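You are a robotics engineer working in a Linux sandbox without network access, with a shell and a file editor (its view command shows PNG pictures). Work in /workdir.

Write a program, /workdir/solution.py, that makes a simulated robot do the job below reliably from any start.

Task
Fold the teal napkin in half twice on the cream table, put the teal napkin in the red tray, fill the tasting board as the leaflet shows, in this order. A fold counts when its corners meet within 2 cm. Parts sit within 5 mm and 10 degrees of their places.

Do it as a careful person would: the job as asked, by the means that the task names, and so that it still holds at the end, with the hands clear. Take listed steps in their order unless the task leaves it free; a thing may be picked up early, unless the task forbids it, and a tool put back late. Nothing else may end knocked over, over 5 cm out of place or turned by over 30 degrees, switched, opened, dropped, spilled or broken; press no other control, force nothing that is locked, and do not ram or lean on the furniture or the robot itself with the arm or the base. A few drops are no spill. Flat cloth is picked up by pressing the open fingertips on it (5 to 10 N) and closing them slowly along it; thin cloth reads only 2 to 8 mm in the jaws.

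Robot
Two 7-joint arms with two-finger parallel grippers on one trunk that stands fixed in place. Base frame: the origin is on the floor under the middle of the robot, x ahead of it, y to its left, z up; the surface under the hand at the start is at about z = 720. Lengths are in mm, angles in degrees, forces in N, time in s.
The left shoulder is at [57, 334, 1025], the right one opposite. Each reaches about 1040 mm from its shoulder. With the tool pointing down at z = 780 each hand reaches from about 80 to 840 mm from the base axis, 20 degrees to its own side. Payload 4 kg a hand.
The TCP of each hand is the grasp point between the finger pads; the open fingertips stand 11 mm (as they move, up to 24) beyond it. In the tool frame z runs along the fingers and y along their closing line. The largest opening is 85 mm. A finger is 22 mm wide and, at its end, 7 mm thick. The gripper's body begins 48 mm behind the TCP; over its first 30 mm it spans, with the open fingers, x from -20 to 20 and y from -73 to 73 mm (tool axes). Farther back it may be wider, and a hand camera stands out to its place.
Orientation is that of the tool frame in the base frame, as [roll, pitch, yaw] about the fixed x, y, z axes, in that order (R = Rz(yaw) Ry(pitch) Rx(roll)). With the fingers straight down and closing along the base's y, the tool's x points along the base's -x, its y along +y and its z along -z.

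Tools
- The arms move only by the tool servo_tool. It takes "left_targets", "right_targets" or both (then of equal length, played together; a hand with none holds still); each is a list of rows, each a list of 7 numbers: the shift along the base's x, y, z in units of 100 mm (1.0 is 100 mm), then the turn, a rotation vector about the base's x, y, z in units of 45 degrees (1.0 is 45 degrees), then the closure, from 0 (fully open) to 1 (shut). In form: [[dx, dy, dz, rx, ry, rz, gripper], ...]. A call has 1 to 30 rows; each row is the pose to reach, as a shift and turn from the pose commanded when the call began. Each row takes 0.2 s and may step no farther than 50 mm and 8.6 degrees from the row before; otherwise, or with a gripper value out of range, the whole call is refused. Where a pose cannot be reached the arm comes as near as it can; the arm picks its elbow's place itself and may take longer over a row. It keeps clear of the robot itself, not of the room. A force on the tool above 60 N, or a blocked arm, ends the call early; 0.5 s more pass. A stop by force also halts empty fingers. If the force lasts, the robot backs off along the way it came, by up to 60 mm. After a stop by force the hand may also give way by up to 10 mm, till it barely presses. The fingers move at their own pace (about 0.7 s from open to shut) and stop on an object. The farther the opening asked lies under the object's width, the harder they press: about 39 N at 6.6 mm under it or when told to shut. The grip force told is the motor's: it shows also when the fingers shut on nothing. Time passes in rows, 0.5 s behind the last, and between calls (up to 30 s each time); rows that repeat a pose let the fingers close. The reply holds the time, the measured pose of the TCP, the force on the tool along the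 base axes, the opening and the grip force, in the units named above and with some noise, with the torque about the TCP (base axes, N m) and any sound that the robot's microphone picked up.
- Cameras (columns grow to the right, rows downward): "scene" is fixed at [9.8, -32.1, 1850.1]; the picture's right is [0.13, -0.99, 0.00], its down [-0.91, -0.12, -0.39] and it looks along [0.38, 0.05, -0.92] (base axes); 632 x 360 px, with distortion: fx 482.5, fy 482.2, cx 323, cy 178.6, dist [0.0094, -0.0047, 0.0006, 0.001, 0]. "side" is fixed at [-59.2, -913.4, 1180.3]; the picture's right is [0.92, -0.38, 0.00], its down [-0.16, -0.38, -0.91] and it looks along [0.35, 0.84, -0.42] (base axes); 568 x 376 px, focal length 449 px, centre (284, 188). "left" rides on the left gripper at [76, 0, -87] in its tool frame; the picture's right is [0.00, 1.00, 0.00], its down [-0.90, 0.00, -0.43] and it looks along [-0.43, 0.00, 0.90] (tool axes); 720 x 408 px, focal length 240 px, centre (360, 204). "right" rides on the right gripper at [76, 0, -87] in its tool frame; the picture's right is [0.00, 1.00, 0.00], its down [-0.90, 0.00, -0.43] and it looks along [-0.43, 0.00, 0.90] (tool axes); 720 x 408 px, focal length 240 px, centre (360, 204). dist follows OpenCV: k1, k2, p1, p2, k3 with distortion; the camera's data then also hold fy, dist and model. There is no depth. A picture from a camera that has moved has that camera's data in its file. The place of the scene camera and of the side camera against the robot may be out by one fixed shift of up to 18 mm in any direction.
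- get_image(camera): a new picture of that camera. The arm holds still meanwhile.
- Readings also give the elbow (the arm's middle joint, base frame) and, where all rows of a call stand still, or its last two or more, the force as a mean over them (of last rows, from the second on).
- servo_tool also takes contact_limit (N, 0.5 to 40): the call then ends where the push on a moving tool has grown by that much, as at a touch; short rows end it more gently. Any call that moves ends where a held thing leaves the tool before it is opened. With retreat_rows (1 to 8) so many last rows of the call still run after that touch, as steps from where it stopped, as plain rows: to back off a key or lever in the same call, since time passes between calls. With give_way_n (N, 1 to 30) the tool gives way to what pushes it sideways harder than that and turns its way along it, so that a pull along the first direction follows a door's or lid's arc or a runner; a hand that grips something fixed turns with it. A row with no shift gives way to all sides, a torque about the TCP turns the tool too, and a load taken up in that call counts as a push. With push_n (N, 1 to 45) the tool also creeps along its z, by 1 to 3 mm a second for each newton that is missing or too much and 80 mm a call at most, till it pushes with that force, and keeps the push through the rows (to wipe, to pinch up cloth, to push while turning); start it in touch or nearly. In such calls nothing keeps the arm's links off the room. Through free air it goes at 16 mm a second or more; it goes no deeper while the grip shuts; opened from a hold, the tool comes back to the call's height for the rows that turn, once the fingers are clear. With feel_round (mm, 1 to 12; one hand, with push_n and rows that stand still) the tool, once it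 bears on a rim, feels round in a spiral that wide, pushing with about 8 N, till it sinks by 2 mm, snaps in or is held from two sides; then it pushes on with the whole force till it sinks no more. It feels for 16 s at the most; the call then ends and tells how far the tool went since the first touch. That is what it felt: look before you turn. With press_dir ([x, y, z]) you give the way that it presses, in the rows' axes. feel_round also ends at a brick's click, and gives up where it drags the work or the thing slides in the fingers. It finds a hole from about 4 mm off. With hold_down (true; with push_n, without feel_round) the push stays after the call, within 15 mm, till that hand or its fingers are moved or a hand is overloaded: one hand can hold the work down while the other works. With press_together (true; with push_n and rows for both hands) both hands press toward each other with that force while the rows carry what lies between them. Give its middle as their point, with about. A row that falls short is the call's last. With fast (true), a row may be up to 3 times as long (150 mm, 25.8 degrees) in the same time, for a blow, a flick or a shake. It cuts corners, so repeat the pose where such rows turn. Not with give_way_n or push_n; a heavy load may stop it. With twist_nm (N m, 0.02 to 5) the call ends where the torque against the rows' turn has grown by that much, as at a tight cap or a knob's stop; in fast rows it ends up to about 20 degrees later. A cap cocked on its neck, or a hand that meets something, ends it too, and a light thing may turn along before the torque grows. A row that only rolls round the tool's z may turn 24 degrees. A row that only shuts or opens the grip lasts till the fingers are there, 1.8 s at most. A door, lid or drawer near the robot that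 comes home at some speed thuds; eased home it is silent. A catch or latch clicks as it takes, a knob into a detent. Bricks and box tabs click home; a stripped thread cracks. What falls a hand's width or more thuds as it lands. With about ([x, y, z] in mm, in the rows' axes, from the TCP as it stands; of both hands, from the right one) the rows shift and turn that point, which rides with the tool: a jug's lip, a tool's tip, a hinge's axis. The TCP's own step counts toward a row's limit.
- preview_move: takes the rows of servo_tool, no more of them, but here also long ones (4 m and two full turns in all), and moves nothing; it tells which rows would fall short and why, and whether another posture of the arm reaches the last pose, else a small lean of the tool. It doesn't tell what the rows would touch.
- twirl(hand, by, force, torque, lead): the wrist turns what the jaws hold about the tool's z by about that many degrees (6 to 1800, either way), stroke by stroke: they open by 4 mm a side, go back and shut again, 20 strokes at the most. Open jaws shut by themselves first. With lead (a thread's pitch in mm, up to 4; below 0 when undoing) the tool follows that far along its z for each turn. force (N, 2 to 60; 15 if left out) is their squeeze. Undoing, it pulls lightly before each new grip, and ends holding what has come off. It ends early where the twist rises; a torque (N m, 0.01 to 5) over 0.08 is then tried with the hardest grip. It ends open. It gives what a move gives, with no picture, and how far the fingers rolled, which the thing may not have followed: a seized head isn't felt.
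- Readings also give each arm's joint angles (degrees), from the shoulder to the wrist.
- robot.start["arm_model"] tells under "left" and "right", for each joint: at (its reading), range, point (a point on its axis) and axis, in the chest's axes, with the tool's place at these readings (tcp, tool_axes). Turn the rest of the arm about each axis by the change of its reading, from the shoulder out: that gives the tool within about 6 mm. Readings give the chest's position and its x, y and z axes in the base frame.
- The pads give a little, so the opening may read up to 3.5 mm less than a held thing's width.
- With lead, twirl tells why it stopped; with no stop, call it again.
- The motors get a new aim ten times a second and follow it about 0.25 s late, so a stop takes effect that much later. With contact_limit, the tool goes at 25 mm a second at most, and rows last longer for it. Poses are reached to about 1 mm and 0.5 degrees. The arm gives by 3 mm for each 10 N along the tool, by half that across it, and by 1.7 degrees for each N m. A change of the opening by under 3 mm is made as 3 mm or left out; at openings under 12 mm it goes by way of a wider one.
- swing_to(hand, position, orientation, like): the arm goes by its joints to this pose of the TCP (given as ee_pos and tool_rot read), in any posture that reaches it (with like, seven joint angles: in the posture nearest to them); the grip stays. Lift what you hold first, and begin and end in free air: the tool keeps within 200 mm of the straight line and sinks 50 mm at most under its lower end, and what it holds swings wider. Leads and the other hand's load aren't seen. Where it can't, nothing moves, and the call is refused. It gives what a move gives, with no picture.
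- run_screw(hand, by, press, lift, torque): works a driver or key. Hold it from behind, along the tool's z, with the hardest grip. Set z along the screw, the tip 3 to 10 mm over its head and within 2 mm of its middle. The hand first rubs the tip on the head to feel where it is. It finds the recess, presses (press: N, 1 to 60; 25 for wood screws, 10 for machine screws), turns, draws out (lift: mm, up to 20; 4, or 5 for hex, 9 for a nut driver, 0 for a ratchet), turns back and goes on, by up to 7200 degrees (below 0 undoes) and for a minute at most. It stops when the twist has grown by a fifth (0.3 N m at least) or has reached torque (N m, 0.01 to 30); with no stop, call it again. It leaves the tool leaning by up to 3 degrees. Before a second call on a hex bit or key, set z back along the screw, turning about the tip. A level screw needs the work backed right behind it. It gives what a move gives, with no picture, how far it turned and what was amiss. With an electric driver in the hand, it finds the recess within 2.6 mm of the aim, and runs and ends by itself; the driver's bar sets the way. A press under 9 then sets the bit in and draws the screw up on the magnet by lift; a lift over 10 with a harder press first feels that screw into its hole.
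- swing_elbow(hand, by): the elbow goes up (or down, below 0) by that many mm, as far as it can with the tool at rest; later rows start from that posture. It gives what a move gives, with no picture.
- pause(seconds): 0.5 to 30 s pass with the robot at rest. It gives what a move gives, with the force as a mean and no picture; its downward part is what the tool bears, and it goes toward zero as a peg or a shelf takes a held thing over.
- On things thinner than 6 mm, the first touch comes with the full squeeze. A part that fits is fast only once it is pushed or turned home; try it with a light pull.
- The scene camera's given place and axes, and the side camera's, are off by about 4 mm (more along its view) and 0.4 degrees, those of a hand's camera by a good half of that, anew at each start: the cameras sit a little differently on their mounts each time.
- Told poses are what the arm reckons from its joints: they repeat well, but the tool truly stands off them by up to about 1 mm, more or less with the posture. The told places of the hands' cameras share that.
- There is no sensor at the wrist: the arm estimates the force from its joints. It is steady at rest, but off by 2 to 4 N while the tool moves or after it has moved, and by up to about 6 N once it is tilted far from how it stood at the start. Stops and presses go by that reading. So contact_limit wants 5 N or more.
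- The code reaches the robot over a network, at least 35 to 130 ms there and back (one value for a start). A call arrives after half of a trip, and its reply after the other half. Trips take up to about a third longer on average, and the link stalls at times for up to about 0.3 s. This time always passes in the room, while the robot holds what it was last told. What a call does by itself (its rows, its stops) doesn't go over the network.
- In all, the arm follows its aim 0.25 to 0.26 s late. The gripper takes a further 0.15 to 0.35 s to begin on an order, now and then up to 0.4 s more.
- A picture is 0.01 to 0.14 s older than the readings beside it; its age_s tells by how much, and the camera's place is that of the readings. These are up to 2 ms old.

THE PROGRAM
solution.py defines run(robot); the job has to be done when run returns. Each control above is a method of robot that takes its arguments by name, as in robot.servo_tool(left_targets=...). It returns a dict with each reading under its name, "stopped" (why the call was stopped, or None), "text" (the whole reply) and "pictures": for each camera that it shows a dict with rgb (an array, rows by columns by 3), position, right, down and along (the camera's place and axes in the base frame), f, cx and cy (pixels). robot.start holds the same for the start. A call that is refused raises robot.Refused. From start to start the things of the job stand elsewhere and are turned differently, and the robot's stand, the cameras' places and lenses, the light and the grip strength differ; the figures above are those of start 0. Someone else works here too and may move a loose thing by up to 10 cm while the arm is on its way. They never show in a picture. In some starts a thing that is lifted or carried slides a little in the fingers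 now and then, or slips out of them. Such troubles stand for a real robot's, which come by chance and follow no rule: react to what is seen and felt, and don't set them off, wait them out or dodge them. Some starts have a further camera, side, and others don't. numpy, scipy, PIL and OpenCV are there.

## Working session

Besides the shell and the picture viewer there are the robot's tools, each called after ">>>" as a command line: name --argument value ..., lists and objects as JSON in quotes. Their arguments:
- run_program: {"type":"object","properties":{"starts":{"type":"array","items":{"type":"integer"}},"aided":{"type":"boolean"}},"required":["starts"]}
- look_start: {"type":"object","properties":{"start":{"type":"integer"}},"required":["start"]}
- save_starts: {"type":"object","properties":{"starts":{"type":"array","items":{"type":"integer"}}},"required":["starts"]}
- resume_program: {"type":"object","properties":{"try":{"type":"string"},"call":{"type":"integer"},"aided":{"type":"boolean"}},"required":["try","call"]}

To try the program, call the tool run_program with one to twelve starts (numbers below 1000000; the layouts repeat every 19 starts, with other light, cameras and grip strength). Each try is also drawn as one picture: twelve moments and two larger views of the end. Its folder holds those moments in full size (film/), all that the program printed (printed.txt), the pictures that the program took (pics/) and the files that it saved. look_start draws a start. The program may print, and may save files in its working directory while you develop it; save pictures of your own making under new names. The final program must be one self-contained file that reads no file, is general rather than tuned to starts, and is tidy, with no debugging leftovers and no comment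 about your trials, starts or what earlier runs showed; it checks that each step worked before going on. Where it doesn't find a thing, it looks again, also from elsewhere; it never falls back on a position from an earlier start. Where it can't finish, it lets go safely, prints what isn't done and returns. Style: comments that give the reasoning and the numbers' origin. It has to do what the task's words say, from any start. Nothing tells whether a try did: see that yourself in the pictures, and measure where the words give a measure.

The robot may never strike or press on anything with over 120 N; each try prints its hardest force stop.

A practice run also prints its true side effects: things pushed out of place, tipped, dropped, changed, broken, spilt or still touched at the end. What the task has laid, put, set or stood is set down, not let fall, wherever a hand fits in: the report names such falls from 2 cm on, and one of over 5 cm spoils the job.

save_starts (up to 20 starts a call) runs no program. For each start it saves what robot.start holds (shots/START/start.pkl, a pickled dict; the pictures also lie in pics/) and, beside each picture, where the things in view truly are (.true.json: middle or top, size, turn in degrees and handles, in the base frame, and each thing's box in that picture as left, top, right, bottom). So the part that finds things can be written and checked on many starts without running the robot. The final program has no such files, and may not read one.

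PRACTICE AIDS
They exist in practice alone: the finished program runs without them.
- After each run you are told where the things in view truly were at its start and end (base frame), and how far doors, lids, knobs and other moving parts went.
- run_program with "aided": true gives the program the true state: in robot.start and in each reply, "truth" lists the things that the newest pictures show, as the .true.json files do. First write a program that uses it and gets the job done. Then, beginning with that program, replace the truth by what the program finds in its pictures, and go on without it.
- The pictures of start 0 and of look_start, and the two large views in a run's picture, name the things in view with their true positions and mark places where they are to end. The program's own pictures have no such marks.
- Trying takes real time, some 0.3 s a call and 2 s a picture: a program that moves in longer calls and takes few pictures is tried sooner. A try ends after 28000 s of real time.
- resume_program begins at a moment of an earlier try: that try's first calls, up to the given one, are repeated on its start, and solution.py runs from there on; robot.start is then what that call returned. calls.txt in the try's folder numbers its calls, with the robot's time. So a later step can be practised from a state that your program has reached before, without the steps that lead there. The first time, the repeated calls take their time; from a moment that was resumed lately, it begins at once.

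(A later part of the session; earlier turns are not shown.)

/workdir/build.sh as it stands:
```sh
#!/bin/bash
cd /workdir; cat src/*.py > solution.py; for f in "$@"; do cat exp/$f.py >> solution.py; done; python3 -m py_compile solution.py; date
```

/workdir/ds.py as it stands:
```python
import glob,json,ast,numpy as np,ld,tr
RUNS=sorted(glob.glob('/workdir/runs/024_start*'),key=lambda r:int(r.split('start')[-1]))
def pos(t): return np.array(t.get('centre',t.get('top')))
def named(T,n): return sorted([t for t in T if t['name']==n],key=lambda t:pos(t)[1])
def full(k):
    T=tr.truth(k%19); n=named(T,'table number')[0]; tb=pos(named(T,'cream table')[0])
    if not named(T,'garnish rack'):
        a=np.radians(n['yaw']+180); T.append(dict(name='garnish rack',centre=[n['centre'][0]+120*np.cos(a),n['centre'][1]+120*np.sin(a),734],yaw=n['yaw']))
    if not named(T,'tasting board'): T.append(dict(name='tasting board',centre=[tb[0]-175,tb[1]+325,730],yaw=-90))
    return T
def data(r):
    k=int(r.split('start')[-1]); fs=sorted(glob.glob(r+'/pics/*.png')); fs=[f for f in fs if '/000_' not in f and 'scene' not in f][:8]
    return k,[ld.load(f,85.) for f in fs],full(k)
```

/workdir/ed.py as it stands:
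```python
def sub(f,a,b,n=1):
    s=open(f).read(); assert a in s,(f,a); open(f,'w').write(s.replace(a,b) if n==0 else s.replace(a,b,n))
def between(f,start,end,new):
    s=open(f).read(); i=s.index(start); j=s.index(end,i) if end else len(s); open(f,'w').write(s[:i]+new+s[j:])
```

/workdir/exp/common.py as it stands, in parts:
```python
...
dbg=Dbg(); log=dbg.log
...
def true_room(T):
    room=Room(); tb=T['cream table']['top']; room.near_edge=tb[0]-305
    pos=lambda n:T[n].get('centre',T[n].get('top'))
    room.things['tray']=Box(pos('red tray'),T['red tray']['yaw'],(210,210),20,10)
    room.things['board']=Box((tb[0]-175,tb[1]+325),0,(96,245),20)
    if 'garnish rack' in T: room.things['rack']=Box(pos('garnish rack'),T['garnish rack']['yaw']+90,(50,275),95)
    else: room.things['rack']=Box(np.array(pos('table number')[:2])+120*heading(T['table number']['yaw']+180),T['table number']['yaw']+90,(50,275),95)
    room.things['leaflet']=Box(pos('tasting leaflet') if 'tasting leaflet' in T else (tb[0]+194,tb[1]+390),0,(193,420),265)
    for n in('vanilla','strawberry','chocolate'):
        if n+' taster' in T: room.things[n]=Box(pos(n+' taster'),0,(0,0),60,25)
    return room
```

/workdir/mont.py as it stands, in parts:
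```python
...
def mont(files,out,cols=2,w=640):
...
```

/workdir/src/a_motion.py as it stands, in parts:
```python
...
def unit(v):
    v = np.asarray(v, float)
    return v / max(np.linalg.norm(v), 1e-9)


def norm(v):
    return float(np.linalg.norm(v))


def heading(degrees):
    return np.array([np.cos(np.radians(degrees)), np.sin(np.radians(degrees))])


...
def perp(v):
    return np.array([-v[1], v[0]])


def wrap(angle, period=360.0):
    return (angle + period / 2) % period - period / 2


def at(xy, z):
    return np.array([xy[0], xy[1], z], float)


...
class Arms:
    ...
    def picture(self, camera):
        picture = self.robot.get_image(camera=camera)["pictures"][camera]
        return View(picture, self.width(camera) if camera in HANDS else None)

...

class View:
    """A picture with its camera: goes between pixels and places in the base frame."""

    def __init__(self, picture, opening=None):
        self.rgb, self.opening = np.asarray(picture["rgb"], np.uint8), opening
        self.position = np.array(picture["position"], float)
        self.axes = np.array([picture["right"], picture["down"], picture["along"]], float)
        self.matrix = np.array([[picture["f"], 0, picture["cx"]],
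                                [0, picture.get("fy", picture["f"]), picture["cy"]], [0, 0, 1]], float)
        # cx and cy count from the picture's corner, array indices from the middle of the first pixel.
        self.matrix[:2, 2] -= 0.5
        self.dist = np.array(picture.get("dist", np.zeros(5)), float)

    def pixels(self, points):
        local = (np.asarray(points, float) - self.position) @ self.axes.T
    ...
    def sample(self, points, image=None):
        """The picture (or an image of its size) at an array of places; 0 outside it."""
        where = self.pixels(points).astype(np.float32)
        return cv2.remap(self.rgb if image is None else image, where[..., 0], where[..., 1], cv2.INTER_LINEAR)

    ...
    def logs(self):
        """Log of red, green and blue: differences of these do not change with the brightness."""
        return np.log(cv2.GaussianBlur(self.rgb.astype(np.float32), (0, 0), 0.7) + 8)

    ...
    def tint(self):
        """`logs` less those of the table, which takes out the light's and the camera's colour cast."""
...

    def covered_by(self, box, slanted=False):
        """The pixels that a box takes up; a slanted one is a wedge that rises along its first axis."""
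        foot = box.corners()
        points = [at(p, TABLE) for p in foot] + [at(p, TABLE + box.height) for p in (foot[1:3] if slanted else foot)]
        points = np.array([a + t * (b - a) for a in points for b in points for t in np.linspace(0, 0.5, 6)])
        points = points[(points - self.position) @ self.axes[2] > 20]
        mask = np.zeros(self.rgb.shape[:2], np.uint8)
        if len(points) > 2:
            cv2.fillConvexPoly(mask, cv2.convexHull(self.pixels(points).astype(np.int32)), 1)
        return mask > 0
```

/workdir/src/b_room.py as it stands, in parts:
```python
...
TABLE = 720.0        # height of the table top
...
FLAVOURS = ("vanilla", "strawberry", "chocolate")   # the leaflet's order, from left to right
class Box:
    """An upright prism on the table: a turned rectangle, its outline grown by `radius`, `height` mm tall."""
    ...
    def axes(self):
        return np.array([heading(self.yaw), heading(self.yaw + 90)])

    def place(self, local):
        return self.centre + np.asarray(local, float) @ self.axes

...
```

View /workdir/view/m.png

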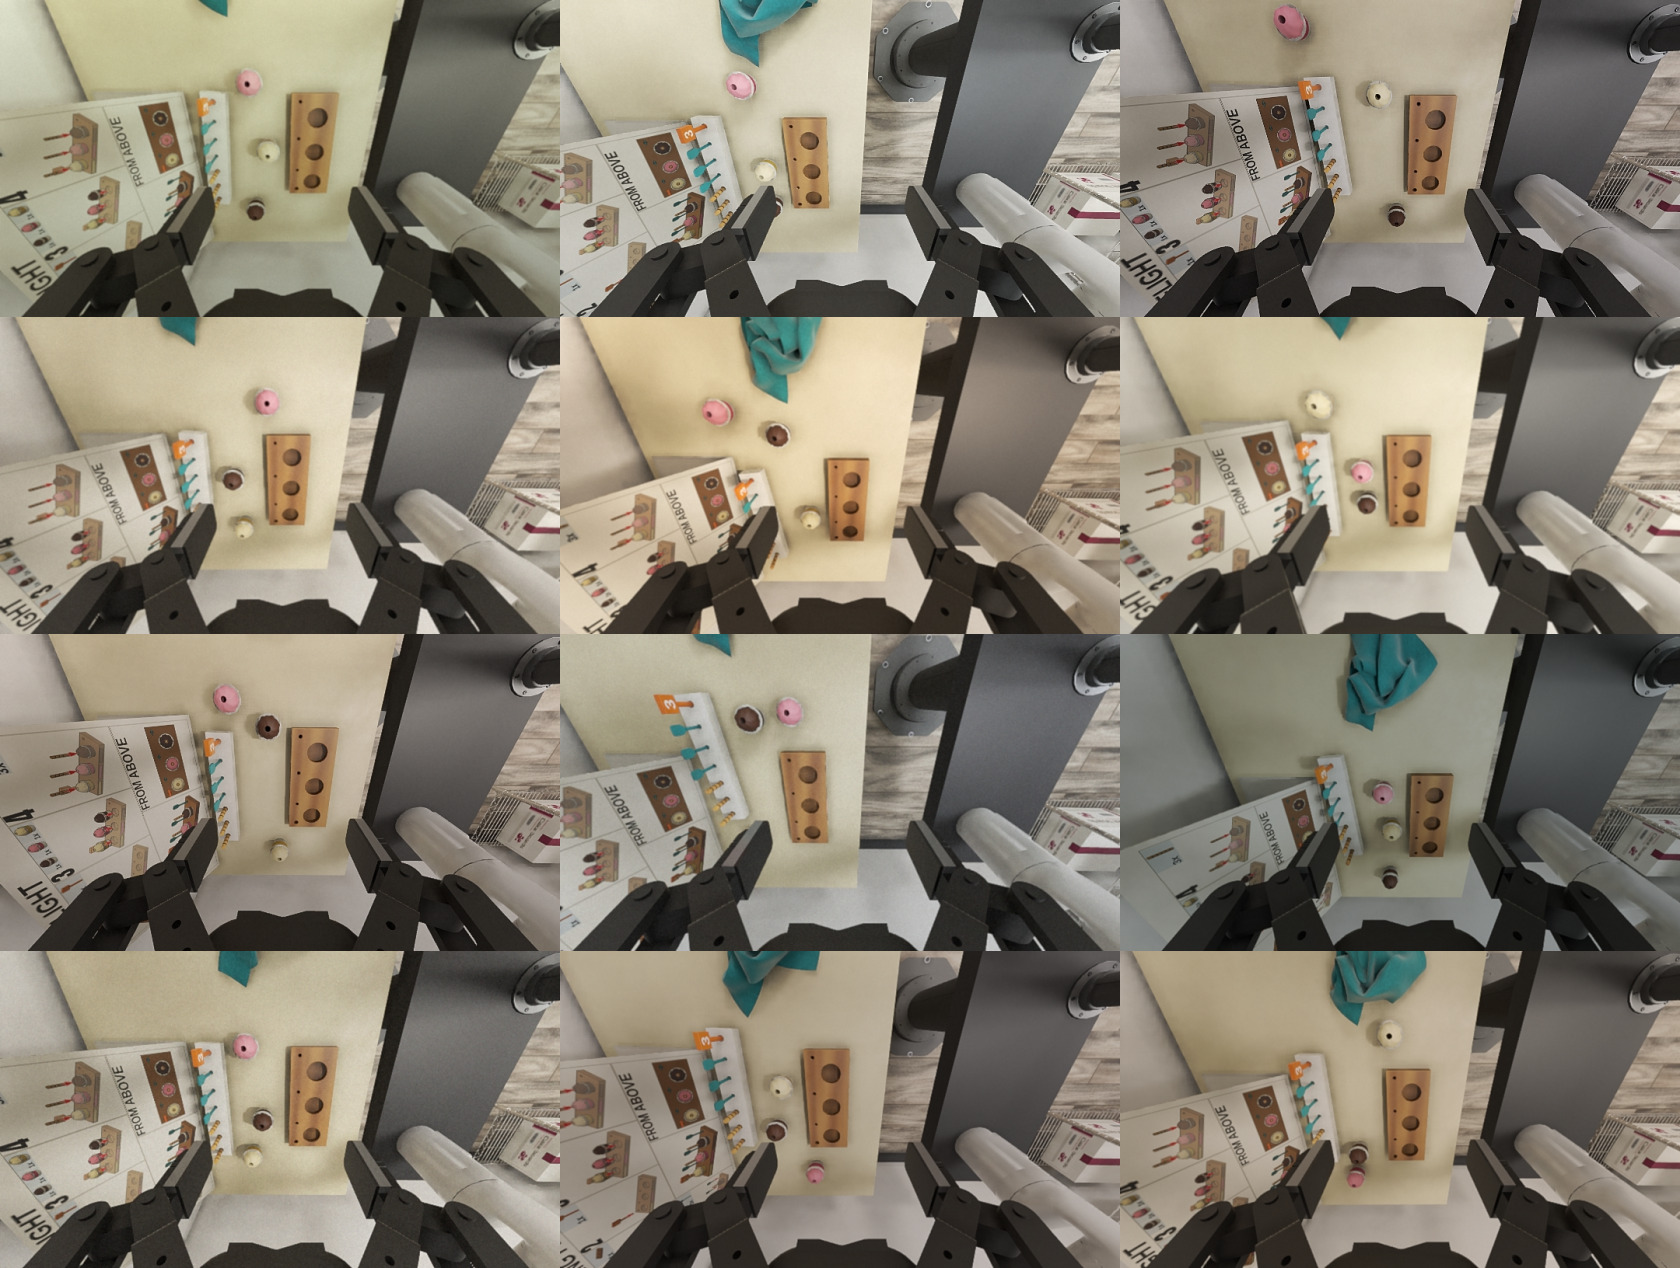

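```bash
cd /workdir && python3 - <<'E'
from ed import *
sub('src/a_motion.py','''class View:
    """A picture with its camera: goes between pixels and places in the base frame."""

    def __init__(self, picture, opening=None):
        self.rgb, self.opening = np.asarray(picture["rgb"], np.uint8), opening
        self.position = np.array(picture["position"], float)
''','''# Each colour's middle and spread in `tint`, as red less green, blue less green, and green.
COLOURS = {
    "table": ((0.0, -0.02, -0.1), (0.05, 0.07, 0.6)),
    "white": ((-0.04, 0.17, -0.1), (0.06, 0.1, 0.5)),
    "wood": ((0.26, -0.24, -0.6), (0.14, 0.15, 0.9)),
    "red": ((0.9, 0.07, -0.9), (0.33, 0.25, 0.9)),
    "vanilla": ((0.0, -0.06, 0.0), (0.05, 0.09, 0.4)),
    "strawberry": ((0.3, 0.19, -0.25), (0.17, 0.1, 0.5)),
    "chocolate": ((0.24, -0.03, -1.05), (0.15, 0.1, 0.5)),
    "number": ((0.45, -0.65, -0.4), (0.22, 0.35, 0.6)),
    "wafer": ((0.2, -0.4, -0.5), (0.15, 0.22, 1.0)),
    "spoon": ((-0.8, 0.12, -0.3), (0.45, 0.3, 0.9)),
}


class View:
    """A picture with its camera: goes between pixels and places in the base frame."""

    def __init__(self, picture, opening=None, shift=(0.0, 0.0, 0.0)):
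        self.rgb, self.opening, self.shades = np.asarray(picture["rgb"], np.uint8), opening, {}
        self.position = np.array(picture["position"], float) + shift
''')
sub('src/a_motion.py','''    def covered_by(self''','''    def shade(self, name):
        """How well, from 0 to 1, each pixel fits a colour, "not" that colour, or a small "dark" spot."""
        if name not in self.shades:
            green = self.tint[..., 1]
            if name.startswith("not "):
                fit = 1 - self.shade(name[4:])
            elif name == "dark":
                fit = cv2.morphologyEx(green, cv2.MORPH_BLACKHAT, cv2.getStructuringElement(cv2.MORPH_ELLIPSE, (35, 35))) - 0.1
            else:
                middle, spread = np.float32(COLOURS[name])
                colour = np.stack([self.tint[..., 0] - green, self.tint[..., 2] - green, green], -1)
                fit = 2 - np.sum(((colour - middle) / spread) ** 2, axis=-1)
            self.shades[name] = np.clip(fit, 0, 1) * self.clear
        return self.shades[name]

    def hole(self, mouth, radius, within=6.0):
        """Where the dark hole lies that is expected at the place `mouth`; None if there is none."""
        steps = np.arange(-within - radius - 3, within + radius + 3.1, 0.2)
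        patch = mouth + np.stack(np.meshgrid(steps, steps, [0.0], indexing="ij"), -1)[:, :, 0]
        light, clear = self.sample(patch, self.logs[..., 0]), self.sample(patch, self.clear)
        reach = round((radius + 2.5) / 0.2)
        distance = 0.2 * np.hypot(*np.mgrid[-reach:reach + 1, -reach:reach + 1])
        inside, around = distance < radius, (distance >= radius) & (distance < radius + 2.5)
        # One side of a hole's wall is lit. Cutting off the deepest black keeps the other side from pulling the fit over.
        light = np.maximum(light, np.percentile(light, 60) - 0.6)
        contrast = cv2.matchTemplate(light, np.float32(around / around.sum() - inside / inside.sum()), cv2.TM_CCORR)
        contrast[cv2.matchTemplate(clear, np.float32(inside / inside.sum()), cv2.TM_CCORR) < 0.99] = 0
        best = np.unravel_index(np.argmax(contrast), contrast.shape)
        found = patch[best[0] + reach, best[1] + reach]
        dbg.contrast = contrast.max()  #D
        return found if contrast.max() > 0.15 and norm(found - mouth) < within else None

    def covered_by(self''')
E
cat > src/c_find.py <<'E'


# ------------------------------------------------------------------ models
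# A model lists groups of points, in the thing's own axes and from the table up, with the shade that each group shows.
# The sizes were measured in pictures of the parts.

BOARD_TOP, TASTER_TOP, RACK_TOP, RACK_FLOOR = 20.0, 59.0, 29.0, 7.0
WELLS = [(-8, 88), (-8, 8), (-8, -72)]
NUMBER_HOLE, SPOON_HOLES = (30, 108), [(30, 54), (30, -26), (30, -106)]
SLOTS = {y: kind for y, kind in zip(range(-120, 121, 40), ["number"] + 3 * ["spoon"] + 3 * ["wafer"])}
SHAPES = {   # footprint, height and rounding
    "table": ((610, 1290), 0, 0), "board": ((96, 245), BOARD_TOP, 0), "rack": ((50, 275), 95, 0),
    "leaflet": ((193, 420), 265, 0), "tray": ((210, 210), 20, 10), **{name: ((0, 0), 60, 25) for name in FLAVOURS},
}


def lattice(xs, ys, zs):
    return np.array([(x, y, z) for x in xs for y in ys for z in zs], float)


def rings(centres, radii, z, count=8):
    return np.array([at(np.add(centre, r * heading(360 * i / count + 20 * r)), z)
                     for centre in centres for r in radii for i in range(count)])


def frames(size, offsets, z, count=4):
    """Points along a rectangle's edges, moved outwards by each of the offsets."""
    (a, b), along = np.divide(size, 2), np.linspace(-0.8, 0.8, count)
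    return np.concatenate([points for d in offsets
                           for points in (lattice((-a - d, a + d), b * along, [z]), lattice(a * along, (-b - d, b + d), [z]))])


def peg_points(kind, place, foot):
    """Points on a peg that stands at `place` with its foot at that height."""
    across, heights = {"number": ((-11, 11), (62, 72, 85)), "spoon": ((-5, 0, 5), (66, 75, 84)),
                       "wafer": ((-2, 2), (42, 50, 58, 66))}[kind]
    return lattice([place[0]], np.add(place[1], across), np.add(foot, heights))


def model(name, slots=SLOTS):
    size = SHAPES[name][0]
    if name == "table":
        return [("table", frames(size, (-2, -6, -14), 0, 12)), ("not table", frames(size, (2, 6, 14), 0, 12))]
    if name == "board":
        return [("wood", frames(size, (-1.5, -4, -12), BOARD_TOP)), ("not wood", frames(size, (2, 7, 16), BOARD_TOP))]
    if name == "tray":
        return [("red", frames((230, 230), (-1.5, -4, -12, -40), 20)), ("not red", frames((230, 230), (1.5, 4, 12), 20))]
    if name == "leaflet":
        face = np.array([(193 * (t - 0.5), y, 265 * t) for t in (0.02, 0.06, 0.2, 0.4) for y in (-206, -200, -100, 0, 100, 200)])
        return [("not table", face), ("table", lattice((-108, -102), (-200, -190, -180, 180, 190, 200), [0])),
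                ("table", lattice((-90, -70, -50), (-216, -224), [0]))]
    if name == "rack":
        pegs = [(kind, np.concatenate([peg_points(kind, (0, y), RACK_FLOOR) for y in slots if slots[y] == kind]))
                for kind in sorted(set(slots.values()))]
        rim = np.arange(-130, 131, 20)
        return pegs + [("white", lattice((-22, -14, 14, 22), rim, [RACK_TOP])), ("not white", lattice((-40,), rim, [0])),
                       ("not white", np.concatenate([rings([(0, y) for y in SLOTS], [1.5], RACK_TOP, 3)]))]
    return [("dark", rings([(0, 0)], (1.5, 3.5), TASTER_TOP, 4)), (name, rings([(0, 0)], (10, 14), TASTER_TOP - 5)),
            ("white", rings([(0, 0)], (22.5, 24), 33, 12))]


def rate(views, groups, centres, yaw):
    """How well a model fits the views at each of the centres: the geometric mean of its groups' fits."""
    rating = np.ones(len(centres))
    for shade, points in groups:
        turned = np.column_stack([Box((0, 0), yaw, (0, 0), 0).place(points[:, :2]), TABLE + points[:, 2]])
        places = np.column_stack([centres, np.zeros(len(centres))])[:, None] + turned
        fit, seen = sum(view.sample(places, np.dstack([view.shade(shade), view.clear])).sum(1) for view in views).T
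        rating *= fit / np.maximum(seen, 0.4 * len(points)) + 0.01   # a group that is mostly hidden proves little
    return rating ** (1 / len(groups))


def match(views, name, centre, reach, yaw=0.0, turn=0.0, slots=SLOTS, allowed=None):
    """The best placing of a thing within `reach` (along x and y) of a centre and `turn` of a yaw, and its rating."""
    groups, (size, height, radius) = model(name, slots), SHAPES[name]
    step, reach = (4.0 if name in FLAVOURS + ("rack",) else 12.0), np.ones(2) * reach
    swing = np.degrees(step / max(norm(size) / 2, 1))
    while True:
        xs, ys = (step * np.arange(-n, n + 1) for n in np.ceil(reach / step))
        centres = np.asarray(centre, float)[:2] + np.stack(np.meshgrid(xs, ys), -1).reshape(-1, 2)
        yaws = yaw + swing * np.arange(-np.ceil(turn / swing), np.ceil(turn / swing) + 1)
        ratings = np.array([rate(views, groups, centres, angle) for angle in yaws]) * (allowed(centres) if allowed else 1)
        i, j = np.unravel_index(np.argmax(ratings), ratings.shape)
        centre, yaw = centres[j], yaws[i]
        if step < 0.6:
            return Box(centre, yaw, size, height, radius), float(ratings[i, j])
        reach, turn, step, swing = np.full(2, 1.3 * step), 1.3 * swing * (turn > 0), step / 3, swing / 3
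E
./build.sh common e9; cat > t1.py <<'E'
from ds import *; import solution as S, time
np.set_printoptions(suppress=True,precision=1)
for r in RUNS:
    k,V,T=data(r); out=[]; t0=time.time(); tb=pos(named(T,'cream table')[0])[:2]
    def rep(n,res,tn):
        b,s=res; t=named(T,tn); 
        if t: out.append('%s %.2f %s %.0f'%(n[:4],s,(b.centre-pos(t[0])[:2]).round(),S.wrap(b.yaw-t[0]['yaw'],90) if n not in S.FLAVOURS else 0))
        return b
    L=[V[0],V[2]]; R=[V[1],V[3]]
    table=rep('table',S.match(V[:4],'table',(580,-75),(180,180)),'cream table'); t1=time.time()
    board=rep('board',S.match(L,'board',table.place((-130,300)),(150,250),0,20),'tasting board')
    rack=rep('rack',S.match(L,'rack',board.place((200,0)),(110,180),0,14),'garnish rack'); t2=time.time()
    leaf=rep('leaflet',S.match(L,'leaflet',table.place((190,380)),(50,100)),'tasting leaflet')
    rep('tray',S.match(R,'tray',table.place((0,-300)),(200,250),0,45),'red tray')
    for f in S.FLAVOURS: rep(f,S.match(L,f,board.place((130,0)),(220,340),allowed=lambda c:(leaf.distance(c)>10)&(rack.distance(c)>15)&(table.distance(c)<-15)),f+' taster')
    print(k,' | '.join(out),'%.1f %.1f %.1f'%(t1-t0,t2-t1,time.time()-t2))
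E
python3 t1.py
```

```text
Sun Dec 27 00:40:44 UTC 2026
0 tabl 0.67 [-7.  3.] 0 | boar 0.97 [ 2. -4.] 0 | rack 0.93 [ 0. -2.] 0 | leaf 0.95 [14.  1.] 0 | tray 0.91 [ 1. -0.] 0 | vani 0.35 [ 67. -79.] 0 | stra 0.49 [-2. -4.] 0 | choc 0.48 [-2. -2.] 0 0.2 2.6 1.2
2 tabl 0.62 [-166.    3.] 0 | boar 0.97 [-0. -5.] 0 | rack 0.97 [-3. -0.] -1 | tray 0.97 [-3.  3.] 0 | vani 0.33 [ -5. 120.] 0 | stra 0.27 [-3. -2.] 0 | choc 0.77 [-2. -3.] 0 0.2 2.3 1.2
3 tabl 0.70 [-8. 10.] 0 | boar 0.98 [1. 0.] 0 | rack 0.97 [-2.  0.] 0 | leaf 0.89 [ 36. -68.] 1 | tray 0.93 [0. 3.] -0 | vani 0.56 [-2.  1.] 0 | stra 0.37 [ 46. 189.] 0 | choc 0.59 [ 218. -115.] 0 0.1 2.3 1.1
5 tabl 0.77 [3. 1.] 0 | boar 0.95 [ 3. -5.] 0 | rack 0.97 [1. 0.] -0 | leaf 0.88 [-24. -69.] 0 | tray 0.90 [2. 2.] 1 | vani 0.31 [  69. -267.] 0 | stra 0.44 [-0. -3.] 0 | choc 0.72 [-0. -1.] 0 0.2 2.3 1.2
6 tabl 0.69 [ 5. -5.] 0 | boar 0.94 [1. 4.] 1 | rack 0.94 [-2.  5.] 0 | leaf 0.90 [-12.   3.] 0 | tray 0.93 [-1.  1.] -0 | vani 0.43 [ 138. -139.] 0 | stra 0.20 [-4.  4.] 0 | choc 0.81 [-2.  5.] 0 0.2 2.5 1.1
7 tabl 0.71 [3. 5.] 0 | boar 0.96 [ 3. -5.] 0 | rack 0.92 [ 3. -2.] -0 | tray 0.90 [-1.  3.] 0 | vani 0.39 [-5. 42.] 0 | stra 0.39 [-0. -4.] 0 | choc 0.75 [ 1. -3.] 0 0.1 2.3 1.1
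8 tabl 0.69 [ 5. -7.] 0 | boar 0.95 [-0. -3.] -0 | rack 0.93 [-3. -1.] 1 | leaf 0.93 [ 6. -5.] -1 | tray 0.93 [1. 0.] -0 | vani 0.40 [275.  92.] 0 | stra 0.43 [-4. -2.] 0 | choc 0.82 [-4. -1.] 0 0.2 2.4 1.1
10 tabl 0.67 [2. 8.] 0 | boar 0.97 [ 1. -3.] 0 | rack 0.99 [-0. -3.] 0 | tray 0.94 [-5.  4.] -0 | vani 0.37 [146. 184.] 0 | stra 0.32 [273. 174.] 0 | choc 0.77 [ 0. -3.] 0 0.1 2.4 1.2
12 tabl 0.74 [ 1. -6.] 0 | boar 0.91 [-1. -1.] 1 | rack 0.96 [-3. -0.] -1 | leaf 0.88 [ 32. -82.] 0 | tray 0.95 [-0. -1.] -0 | vani 0.37 [167.  50.] 0 | stra 0.35 [177.  65.] 0 | choc 0.56 [ 184. -270.] 0 0.2 2.2 1.1
14 tabl 0.71 [-8.  6.] 0 | boar 0.94 [ 4. -2.] 0 | rack 0.97 [3. 0.] 0 | leaf 0.88 [-23. -36.] 0 | tray 0.90 [1. 3.] -0 | vani 0.39 [155. 115.] 0 | stra 0.59 [1. 1.] 0 | choc 0.70 [ 2. -1.] 0 0.1 2.3 1.1
16 tabl 0.69 [-9.  8.] 0 | boar 0.99 [-1.  1.] 0 | rack 0.98 [-4.  2.] -1 | leaf 0.92 [ 25. -58.] 2 | tray 0.92 [-3. -2.] 0 | vani 0.45 [-5.  2.] 0 | stra 0.29 [ 237. -218.] 0 | choc 0.81 [-4.  2.] 0 0.2 2.3 1.1
18 tabl 0.69 [ 6. -8.] 0 | boar 0.96 [ 2. -4.] 0 | rack 0.97 [ 1. -2.] -0 | tray 0.96 [-1.  2.] 0 | vani 0.63 [-1. -3.] 0 | stra 0.34 [ 162. -195.] 0 | choc 0.60 [ 1. -1.] 0 0.1 2.4 1.1
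```

```bash
cd /workdir && python3 - <<'E'
from ds import *; import solution as S, cv2, mont
ims=[]
for r in (RUNS[1],RUNS[4],RUNS[8]):
    k,V,T=data(r); v=V[2]
    g=lambda *n:np.uint8(255*np.dstack([v.shade(x) for x in n]))
    ims+=[v.rgb[...,::-1].copy(),g('white','table','dark'),g('chocolate','number','strawberry')]
mont.mont(ims,'/workdir/view/m.png',3,640)
E
```

```text
(no output)
```

View /workdir/view/m.png

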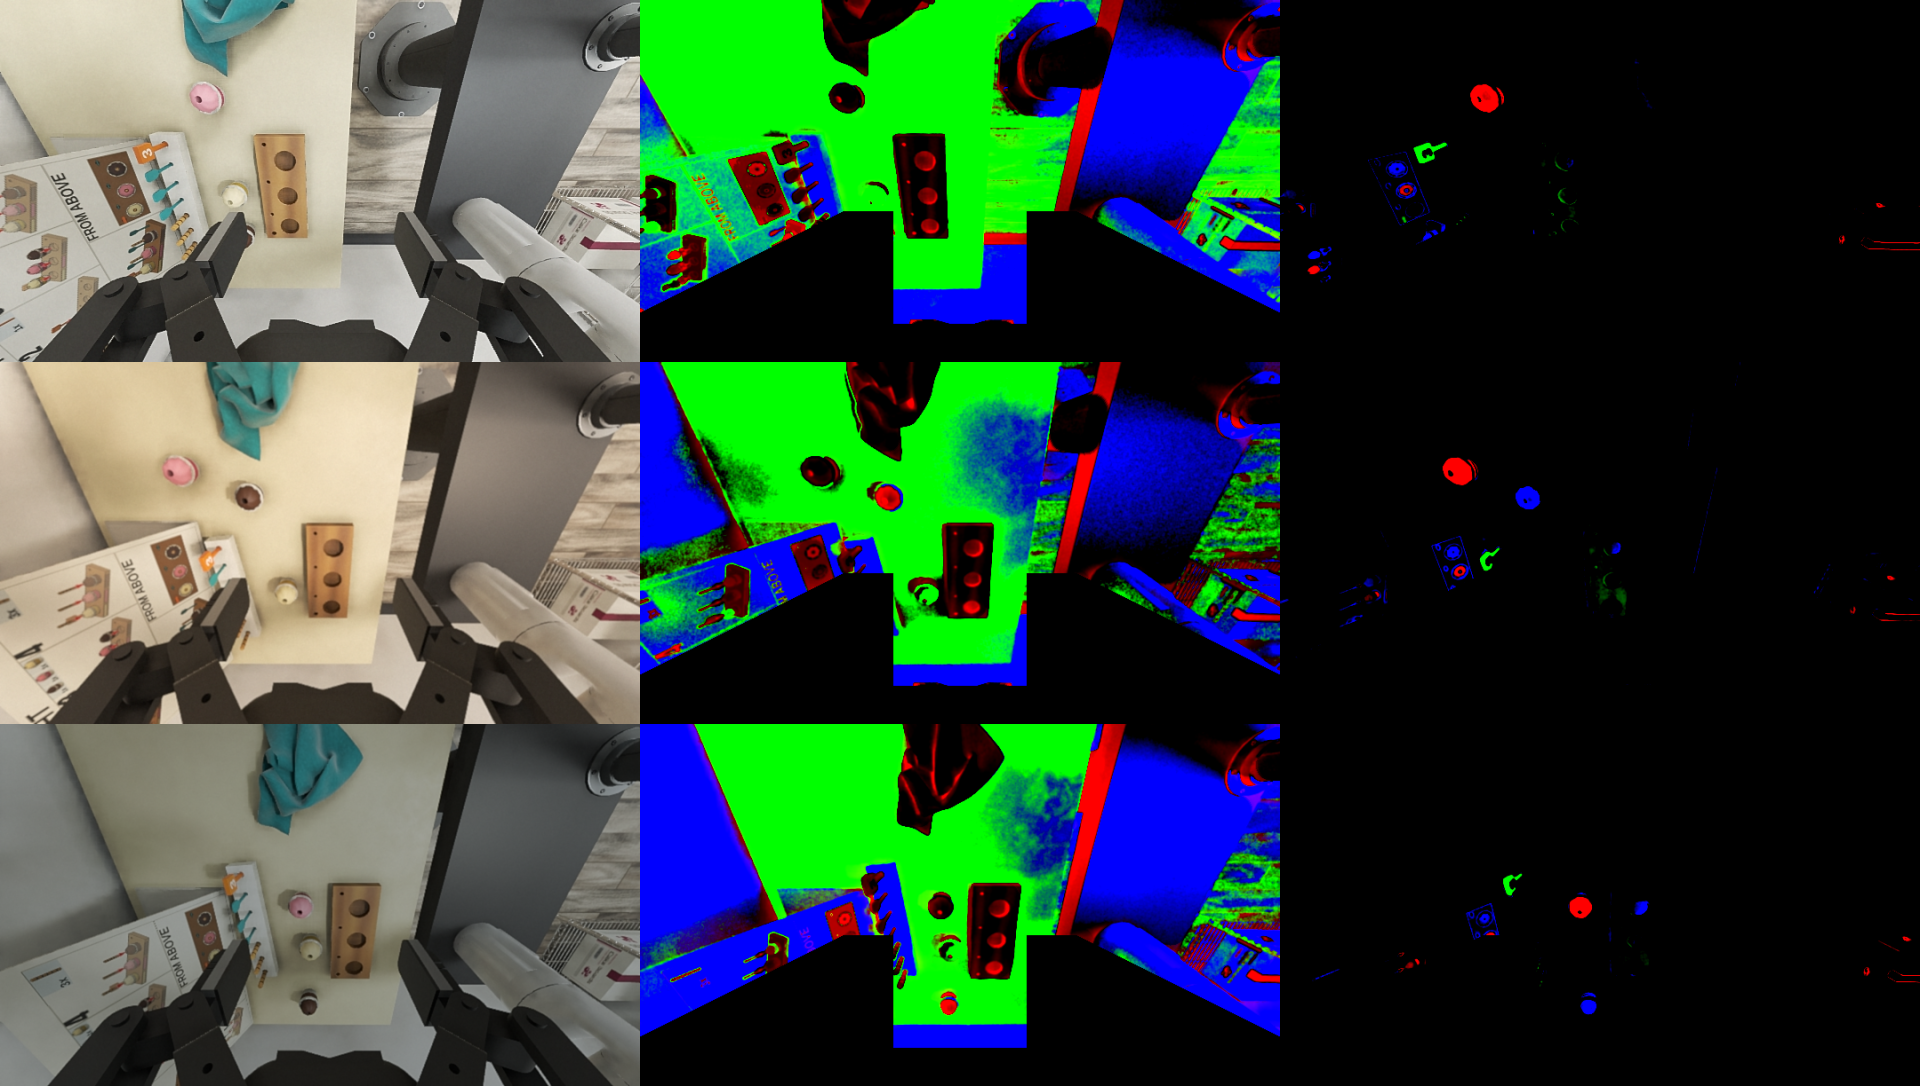

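```bash
cd /workdir && python3 - <<'E'
from ed import *
sub('src/a_motion.py','''fits a colour, "not" that colour, or a small "dark" spot."""''','''fits a colour, an "edge" or a small "dark" spot, or does "not"."""''')
sub('src/a_motion.py','''                fit = cv2.morphologyEx(green, cv2.MORPH_BLACKHAT, cv2.getStructuringElement(cv2.MORPH_ELLIPSE, (35, 35))) - 0.1
''','''                disc = cv2.getStructuringElement(cv2.MORPH_ELLIPSE, (25, 25))
                fit = cv2.morphologyEx(green, cv2.MORPH_BLACKHAT, disc) / 0.5 - 0.2
            elif name == "edge":
                smooth = cv2.GaussianBlur(self.tint, (0, 0), 1.0)
                fit = cv2.morphologyEx(smooth, cv2.MORPH_GRADIENT, np.ones((3, 3))).max(-1) / 0.09 - 0.35
''')
sub('src/c_find.py','''        return [("table", frames(size, (-2, -6, -14), 0, 12)), ("not table", frames(size, (2, 6, 14), 0, 12))]''','''        return [("edge", frames(size, (-3, 0, 3), 0, 24)), ("not edge", frames(size, (-12, -25), 0, 12)),
                ("vanilla", frames(size, (-12, -25), 0, 12))]''')
sub('src/c_find.py','''        return [("not table", face), ("table", lattice((-108, -102), (-200, -190, -180, 180, 190, 200), [0])),
                ("table", lattice((-90, -70, -50), (-216, -224), [0]))]''','''        return [("edge", face)]''')
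sub('src/c_find.py','''        face = np.array([(193 * (t - 0.5), y, 265 * t) for t in (0.02, 0.06, 0.2, 0.4) for y in (-206, -200, -100, 0, 100, 200)])
        return [("edge", face)]''','''        def face(ys):
            return np.array([(193 * (t - 0.5), y, 265 * t) for t in np.linspace(0.02, 0.5, 10) for y in ys])
        return [("edge", face((-212, -208))), ("white", face((-204, -200))), ("not edge", face((-202,))),
                ("edge", lattice((-98, -95), np.linspace(-200, 200, 20), [0]))]''')
sub('src/c_find.py','''("white", rings([(0, 0)], (22.5, 24), 33, 12))]''','''("edge", rings([(0, 0)], (24,), 33, 16)), ("not edge", rings([(0, 0)], (12,), TASTER_TOP - 5))]''')
sub('src/c_find.py','''(4.0 if name in FLAVOURS + ("rack",) else 12.0)''','''(12.0 if name in ("board", "tray") else 4.0)''')
E
./build.sh common e9;python3 t1.py
```

```text
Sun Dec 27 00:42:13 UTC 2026
0 tabl 0.64 [15. -9.] 0 | boar 0.97 [ 2. -4.] 0 | rack 0.93 [ 0. -2.] 0 | leaf 0.86 [ 4. -3.] 0 | tray 0.91 [ 1. -0.] 0 | vani 0.84 [-2. -2.] 0 | stra 0.83 [-1. -4.] 0 | choc 0.68 [-2. -3.] 0 1.5 2.4 1.0
2 tabl 0.78 [-7. -2.] 0 | boar 0.97 [-0. -5.] 0 | rack 0.97 [-3. -0.] -1 | tray 0.97 [-3.  3.] 0 | vani 0.75 [-4. -1.] 0 | stra 0.85 [-3.  1.] 0 | choc 0.73 [-3. -3.] 0 1.5 2.0 0.9
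3 tabl 0.67 [-9.  1.] 0 | boar 0.98 [1. 0.] 0 | rack 0.97 [-2.  0.] 0 | leaf 0.82 [-7. -1.] 1 | tray 0.93 [0. 3.] -0 | vani 0.81 [-2. -1.] 0 | stra 0.94 [-0. -0.] 0 | choc 0.64 [ 2. -1.] 0 1.3 1.7 0.8
5 tabl 0.75 [ 1. -0.] 0 | boar 0.95 [ 3. -5.] 0 | rack 0.97 [1. 0.] -0 | leaf 0.75 [3. 1.] 0 | tray 0.90 [2. 2.] 1 | vani 0.75 [-1. -0.] 0 | stra 0.84 [ 0. -2.] 0 | choc 0.61 [ 2. -1.] 0 1.2 1.8 0.9
6 tabl 0.73 [-6. -5.] 0 | boar 0.94 [1. 4.] 1 | rack 0.94 [-2.  5.] 0 | leaf 0.85 [-2.  6.] 0 | tray 0.93 [-1.  1.] -0 | vani 0.77 [-4.  4.] 0 | stra 0.83 [-5.  4.] 0 | choc 0.70 [-1.  5.] 0 1.4 1.9 0.9
7 tabl 0.71 [-3. -0.] 0 | boar 0.96 [ 3. -5.] 0 | rack 0.92 [ 3. -2.] -0 | tray 0.90 [-1.  3.] 0 | vani 0.83 [ 2. -4.] 0 | stra 0.81 [-0. -3.] 0 | choc 0.65 [ 4. -2.] 0 1.4 1.9 0.9
8 tabl 0.71 [-9. -3.] 0 | boar 0.95 [-0. -3.] -0 | rack 0.93 [-3. -1.] 1 | leaf 0.90 [-1. -3.] -1 | tray 0.93 [1. 0.] -0 | vani 0.77 [-5. -2.] 0 | stra 0.91 [-5. -2.] 0 | choc 0.70 [-1.  0.] 0 1.3 2.0 0.9
10 tabl 0.81 [-6.  2.] 0 | boar 0.97 [ 1. -3.] 0 | rack 0.99 [-0. -3.] 0 | tray 0.94 [-5.  4.] -0 | vani 0.81 [ 0. -2.] 0 | stra 0.85 [-2. -4.] 0 | choc 0.77 [-1. -1.] 0 1.5 2.2 1.0
12 tabl 0.80 [-4. -3.] 0 | boar 0.91 [-1. -1.] 1 | rack 0.96 [-3. -0.] -1 | leaf 0.78 [-12.   0.] 0 | tray 0.95 [-0. -1.] -0 | vani 0.81 [-5. -0.] 0 | stra 0.83 [-5. -1.] 0 | choc 0.58 [ -1. -11.] 0 1.6 2.1 1.0
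14 tabl 0.68 [-4.  1.] 0 | boar 0.94 [ 4. -2.] 0 | rack 0.97 [3. 0.] 0 | leaf 0.86 [6. 0.] 0 | tray 0.90 [1. 3.] -0 | vani 0.74 [ 1. -1.] 0 | stra 0.83 [ 1. -1.] 0 | choc 0.68 [ 5. -0.] 0 1.4 2.1 1.0
16 tabl 0.73 [-4. -7.] 0 | boar 0.99 [-1.  1.] 0 | rack 0.98 [-4.  2.] -1 | leaf 0.77 [5. 3.] 2 | tray 0.92 [-3. -2.] 0 | vani 0.86 [-4.  3.] 0 | stra 0.77 [-2.  1.] 0 | choc 0.70 [-1.  2.] 0 1.4 2.2 1.0
18 tabl 0.74 [-6. -1.] 0 | boar 0.96 [ 2. -4.] 0 | rack 0.97 [ 1. -2.] -0 | tray 0.96 [-1.  2.] 0 | vani 0.80 [-1. -4.] 0 | stra 0.80 [ 0. -1.] 0 | choc 0.60 [ 4. -3.] 0 1.5 2.0 1.0
```

```bash
cd /workdir && python3 - <<'E'
from ed import *
sub('src/c_find.py','''        return [("edge", frames(size, (-3, 0, 3), 0, 24)), ("not edge", frames(size, (-12, -25), 0, 12)),
                ("vanilla", frames(size, (-12, -25), 0, 12))]''','''        near = lattice(np.add((-2, 0, 2), -size[0] / 2), np.linspace(-600, 600, 25), [0])
        return [("edge", near), ("edge", frames(size, (-6, 0, 6), 0, 16)), ("not edge", frames(size, (-15, -30), 0, 12)),
                ("vanilla", frames(size, (-15, -30), 0, 12))]''')
E
./build.sh common e9;python3 t1.py | cut -c1-30; cat > t2.py <<'E'
from ds import *; import solution as S
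np.set_printoptions(suppress=True,precision=1,linewidth=200)
for r in RUNS:
    k,V,T=data(r); b=pos(named(T,'tasting board')[0])[:2]; A=[];Y=[];C=[]
    for v in V[4:8]:
        right=S.unit(v.axes[0][:2]); 
        for i,(h,rad) in enumerate(zip([S.NUMBER_HOLE]+S.SPOON_HOLES,(5,3.9,3.9,3.9))):
            f=v.hole(S.at(b+h,740),rad,9)
            if f is None: continue
            C.append(S.dbg.contrast); e=f[:2]-b-h; ray=(S.at(b+h,740)-v.position); 
            M=np.c_[right,S.perp(right),ray[:2]/-ray[2]]; A.append(M); Y.append(e)
    A=np.concatenate(A);Y=np.concatenate(Y); x=np.linalg.lstsq(A,Y,rcond=None)[0]; x2=np.linalg.lstsq(A[:,:2],Y,rcond=None)[0]
    res=(Y-A@x).reshape(-1,2); res2=(Y-A[:,:2]@x2).reshape(-1,2)
    out=[]
    for f in S.FLAVOURS:
        c=pos(named(T,f+' taster')[0])
        for v in V[4:8]:
            right=S.unit(v.axes[0][:2]); p=S.at(c,779); ray=p-v.position; u=v.pixels(p)
            if not(10<u[0]<710 and 10<u[1]<230): continue
            g=v.hole(p,5.5,9); out.append(f[0]+(' None %.2f'%S.dbg.contrast if g is None else str(g[:2]-c[:2]-np.c_[right,S.perp(right),ray[:2]/-ray[2]]@x)+'%.2f'%S.dbg.contrast))
    print(k,len(res),x,'mean',res.mean(0),'rms',res.std(0).round(2),'2d',res2.std(0),'c %.2f'%min(C),*out)
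E
python3 t2.py
```

```text
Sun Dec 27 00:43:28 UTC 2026
0 tabl 0.67 [-16.  -7.] 0 | bo
2 tabl 0.74 [-7. -5.] 0 | boar
3 tabl 0.72 [-15.  -2.] 0 | bo
5 tabl 0.71 [-3. -3.] 0 | boar
6 tabl 0.71 [-6. -7.] 0 | boar
7 tabl 0.70 [-100.   -2.] 0 | 
8 tabl 0.72 [-8. -5.] 0 | boar
10 tabl 0.79 [-5.  1.] 0 | boa
12 tabl 0.77 [-8. -3.] 0 | boa
14 tabl 0.71 [-13.  -2.] 0 | b
16 tabl 0.72 [-7. -5.] 0 | boa
18 tabl 0.74 [-5. -7.] 0 | boa
0 13 [0.9 3.2 2.2] mean [ 0.2 -0.2] rms [0.2 0.2] 2d [0.6 0.7] c 0.39 v[0.8 0.6]0.36 v[1.2 0.4]0.37 v[0.4 0.3]0.56 s[ 1.5 -0.4]0.31 c[-1.1  1.2]0.33
2 13 [ 1.   0.9 -2.6] mean [-0.6 -0.3] rms [0.4 0.3] 2d [0.6 0.8] c 0.41 v[ 0.2 -0.4]0.36 v[ 1.  -0.8]0.40 v[-0.5 -0.7]0.58 s[ 1.  -2.9]0.32 c[-1.7  0.1]0.44
3 13 [ 0.2 -0.1 -0.5] mean [-0.6 -0.5] rms [0.4 0.4] 2d [0.4 0.3] c 0.38 v[ 1.1 -2.4]0.34 c[-2.2  2.3]0.36
5 13 [-0.2  1.5 -1.2] mean [ 0.2 -0.1] rms [0.4 0.2] 2d [0.5 0.5] c 0.38 v[-0.   1.5]0.44 s[ 0.8 -2.2]0.43 c[0.6 1. ]0.34 c[0.2 0.8]0.57
6 13 [ 1.3 -3.5 -4.1] mean [-0.3 -0.1] rms [0.5 0.4] 2d [1.3 1.2] c 0.22 v[-0.  -0.1]0.30 v[-1.2 -0.3]0.54 c[-1.2 -7.1]0.19
7 13 [-0.8  3.5  3.7] mean [-0.7  0.1] rms [0.3 0.4] 2d [0.8 1.5] c 0.36 v[-0.  -1.1]0.19 s[-0.3  0.1]0.35 s[-0.5 -0.7]0.29 s[-1.2 -0.3]0.57 c[-0.4  0.1]0.31 c[-0.9 -0.3]0.55
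8 13 [ 2.2  1.5 -3. ] mean [-0.6  0.1] rms [0.4 0.4] 2d [0.8 1. ] c 0.41 v[-1.1  2.9]0.47 s[-0.3 -2.1]0.29 c[-0.4 -1.5]0.24
10 15 [0.3 3.1 1.7] mean [-0.6 -0.1] rms [0.3 0.4] 2d [0.4 1. ] c 0.35 s[-2.1 -2.4]0.48 c[ 0.1 -2.6]0.34
12 13 [ 3.2 -0.4 -1.3] mean [-0.5 -0.2] rms [0.4 0.3] 2d [0.5 0.4] c 0.38 v[-0. -0.]0.38 v[-1.   0.3]0.53 s[ 0.9 -1.9]0.33 s[-0.7 -1. ]0.57
14 13 [-1.2  0.5  1.9] mean [ 0.2 -0.1] rms [0.1 0.2] 2d [0.5 0.7] c 0.39 v[-0.5  1. ]0.38 s[ 1.7 -0.8]0.29 c[0.7 0.4]0.34 c[0.2 0.1]0.54
16 13 [ 1.6 -2.5 -4. ] mean [-1.4 -1. ] rms [1.  0.9] 2d [1.4 1. ] c 0.43 v[-0.1 -1.7]0.44 v[ 0.9 -3.2]0.37 v[-1.1 -2. ]0.56 s[-1.4  4. ]0.45 s[-2.2  3.6]0.45 c[ 1.3 -0.1]0.26 c[-0.7 -0.6]0.40
18 13 [-0.1  1.9  0.9] mean [-0.2 -0.6] rms [0.5 0.3] 2d [0.5 0.6] c 0.38 v[-1.  -3.7]0.44 c[-0.4  0.2]0.39
```

```bash
cd /workdir && python3 - <<'E'
from ed import *
between('src/c_find.py','''        near = lattice(np.add((-2''','''    if name == "board"''','''        def near(insets):
            return lattice(np.subtract(insets, size[0] / 2), np.linspace(-600, 600, 21), [0])
        return [("edge", near((-1, 1))), ("not edge", near((5, 10, 25))), ("vanilla", near((3, 10, 25))),
                ("edge", frames(size, (-6, 0, 6), 0, 16)), ("not edge", frames(size, (-20,), 0, 12))]
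''')
E
./build.sh common e9;python3 t1.py | cut -c1-30
```

```text
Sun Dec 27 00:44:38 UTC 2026
0 tabl 0.65 [-6. -5.] 0 | boar
2 tabl 0.81 [-6. -5.] 0 | boar
3 tabl 0.74 [-6. -1.] 0 | boar
5 tabl 0.73 [-2. -3.] 0 | boar
6 tabl 0.72 [-5. -7.] 0 | boar
7 tabl 0.69 [-4. -3.] 0 | boar
8 tabl 0.71 [-5. -2.] 0 | boar
10 tabl 0.84 [-4.  1.] 0 | boa
12 tabl 0.75 [-6. -3.] 0 | boa
14 tabl 0.67 [-5. -3.] 0 | boa
16 tabl 0.75 [-6. -5.] 0 | boa
18 tabl 0.75 [-5. -5.] 0 | boa
```

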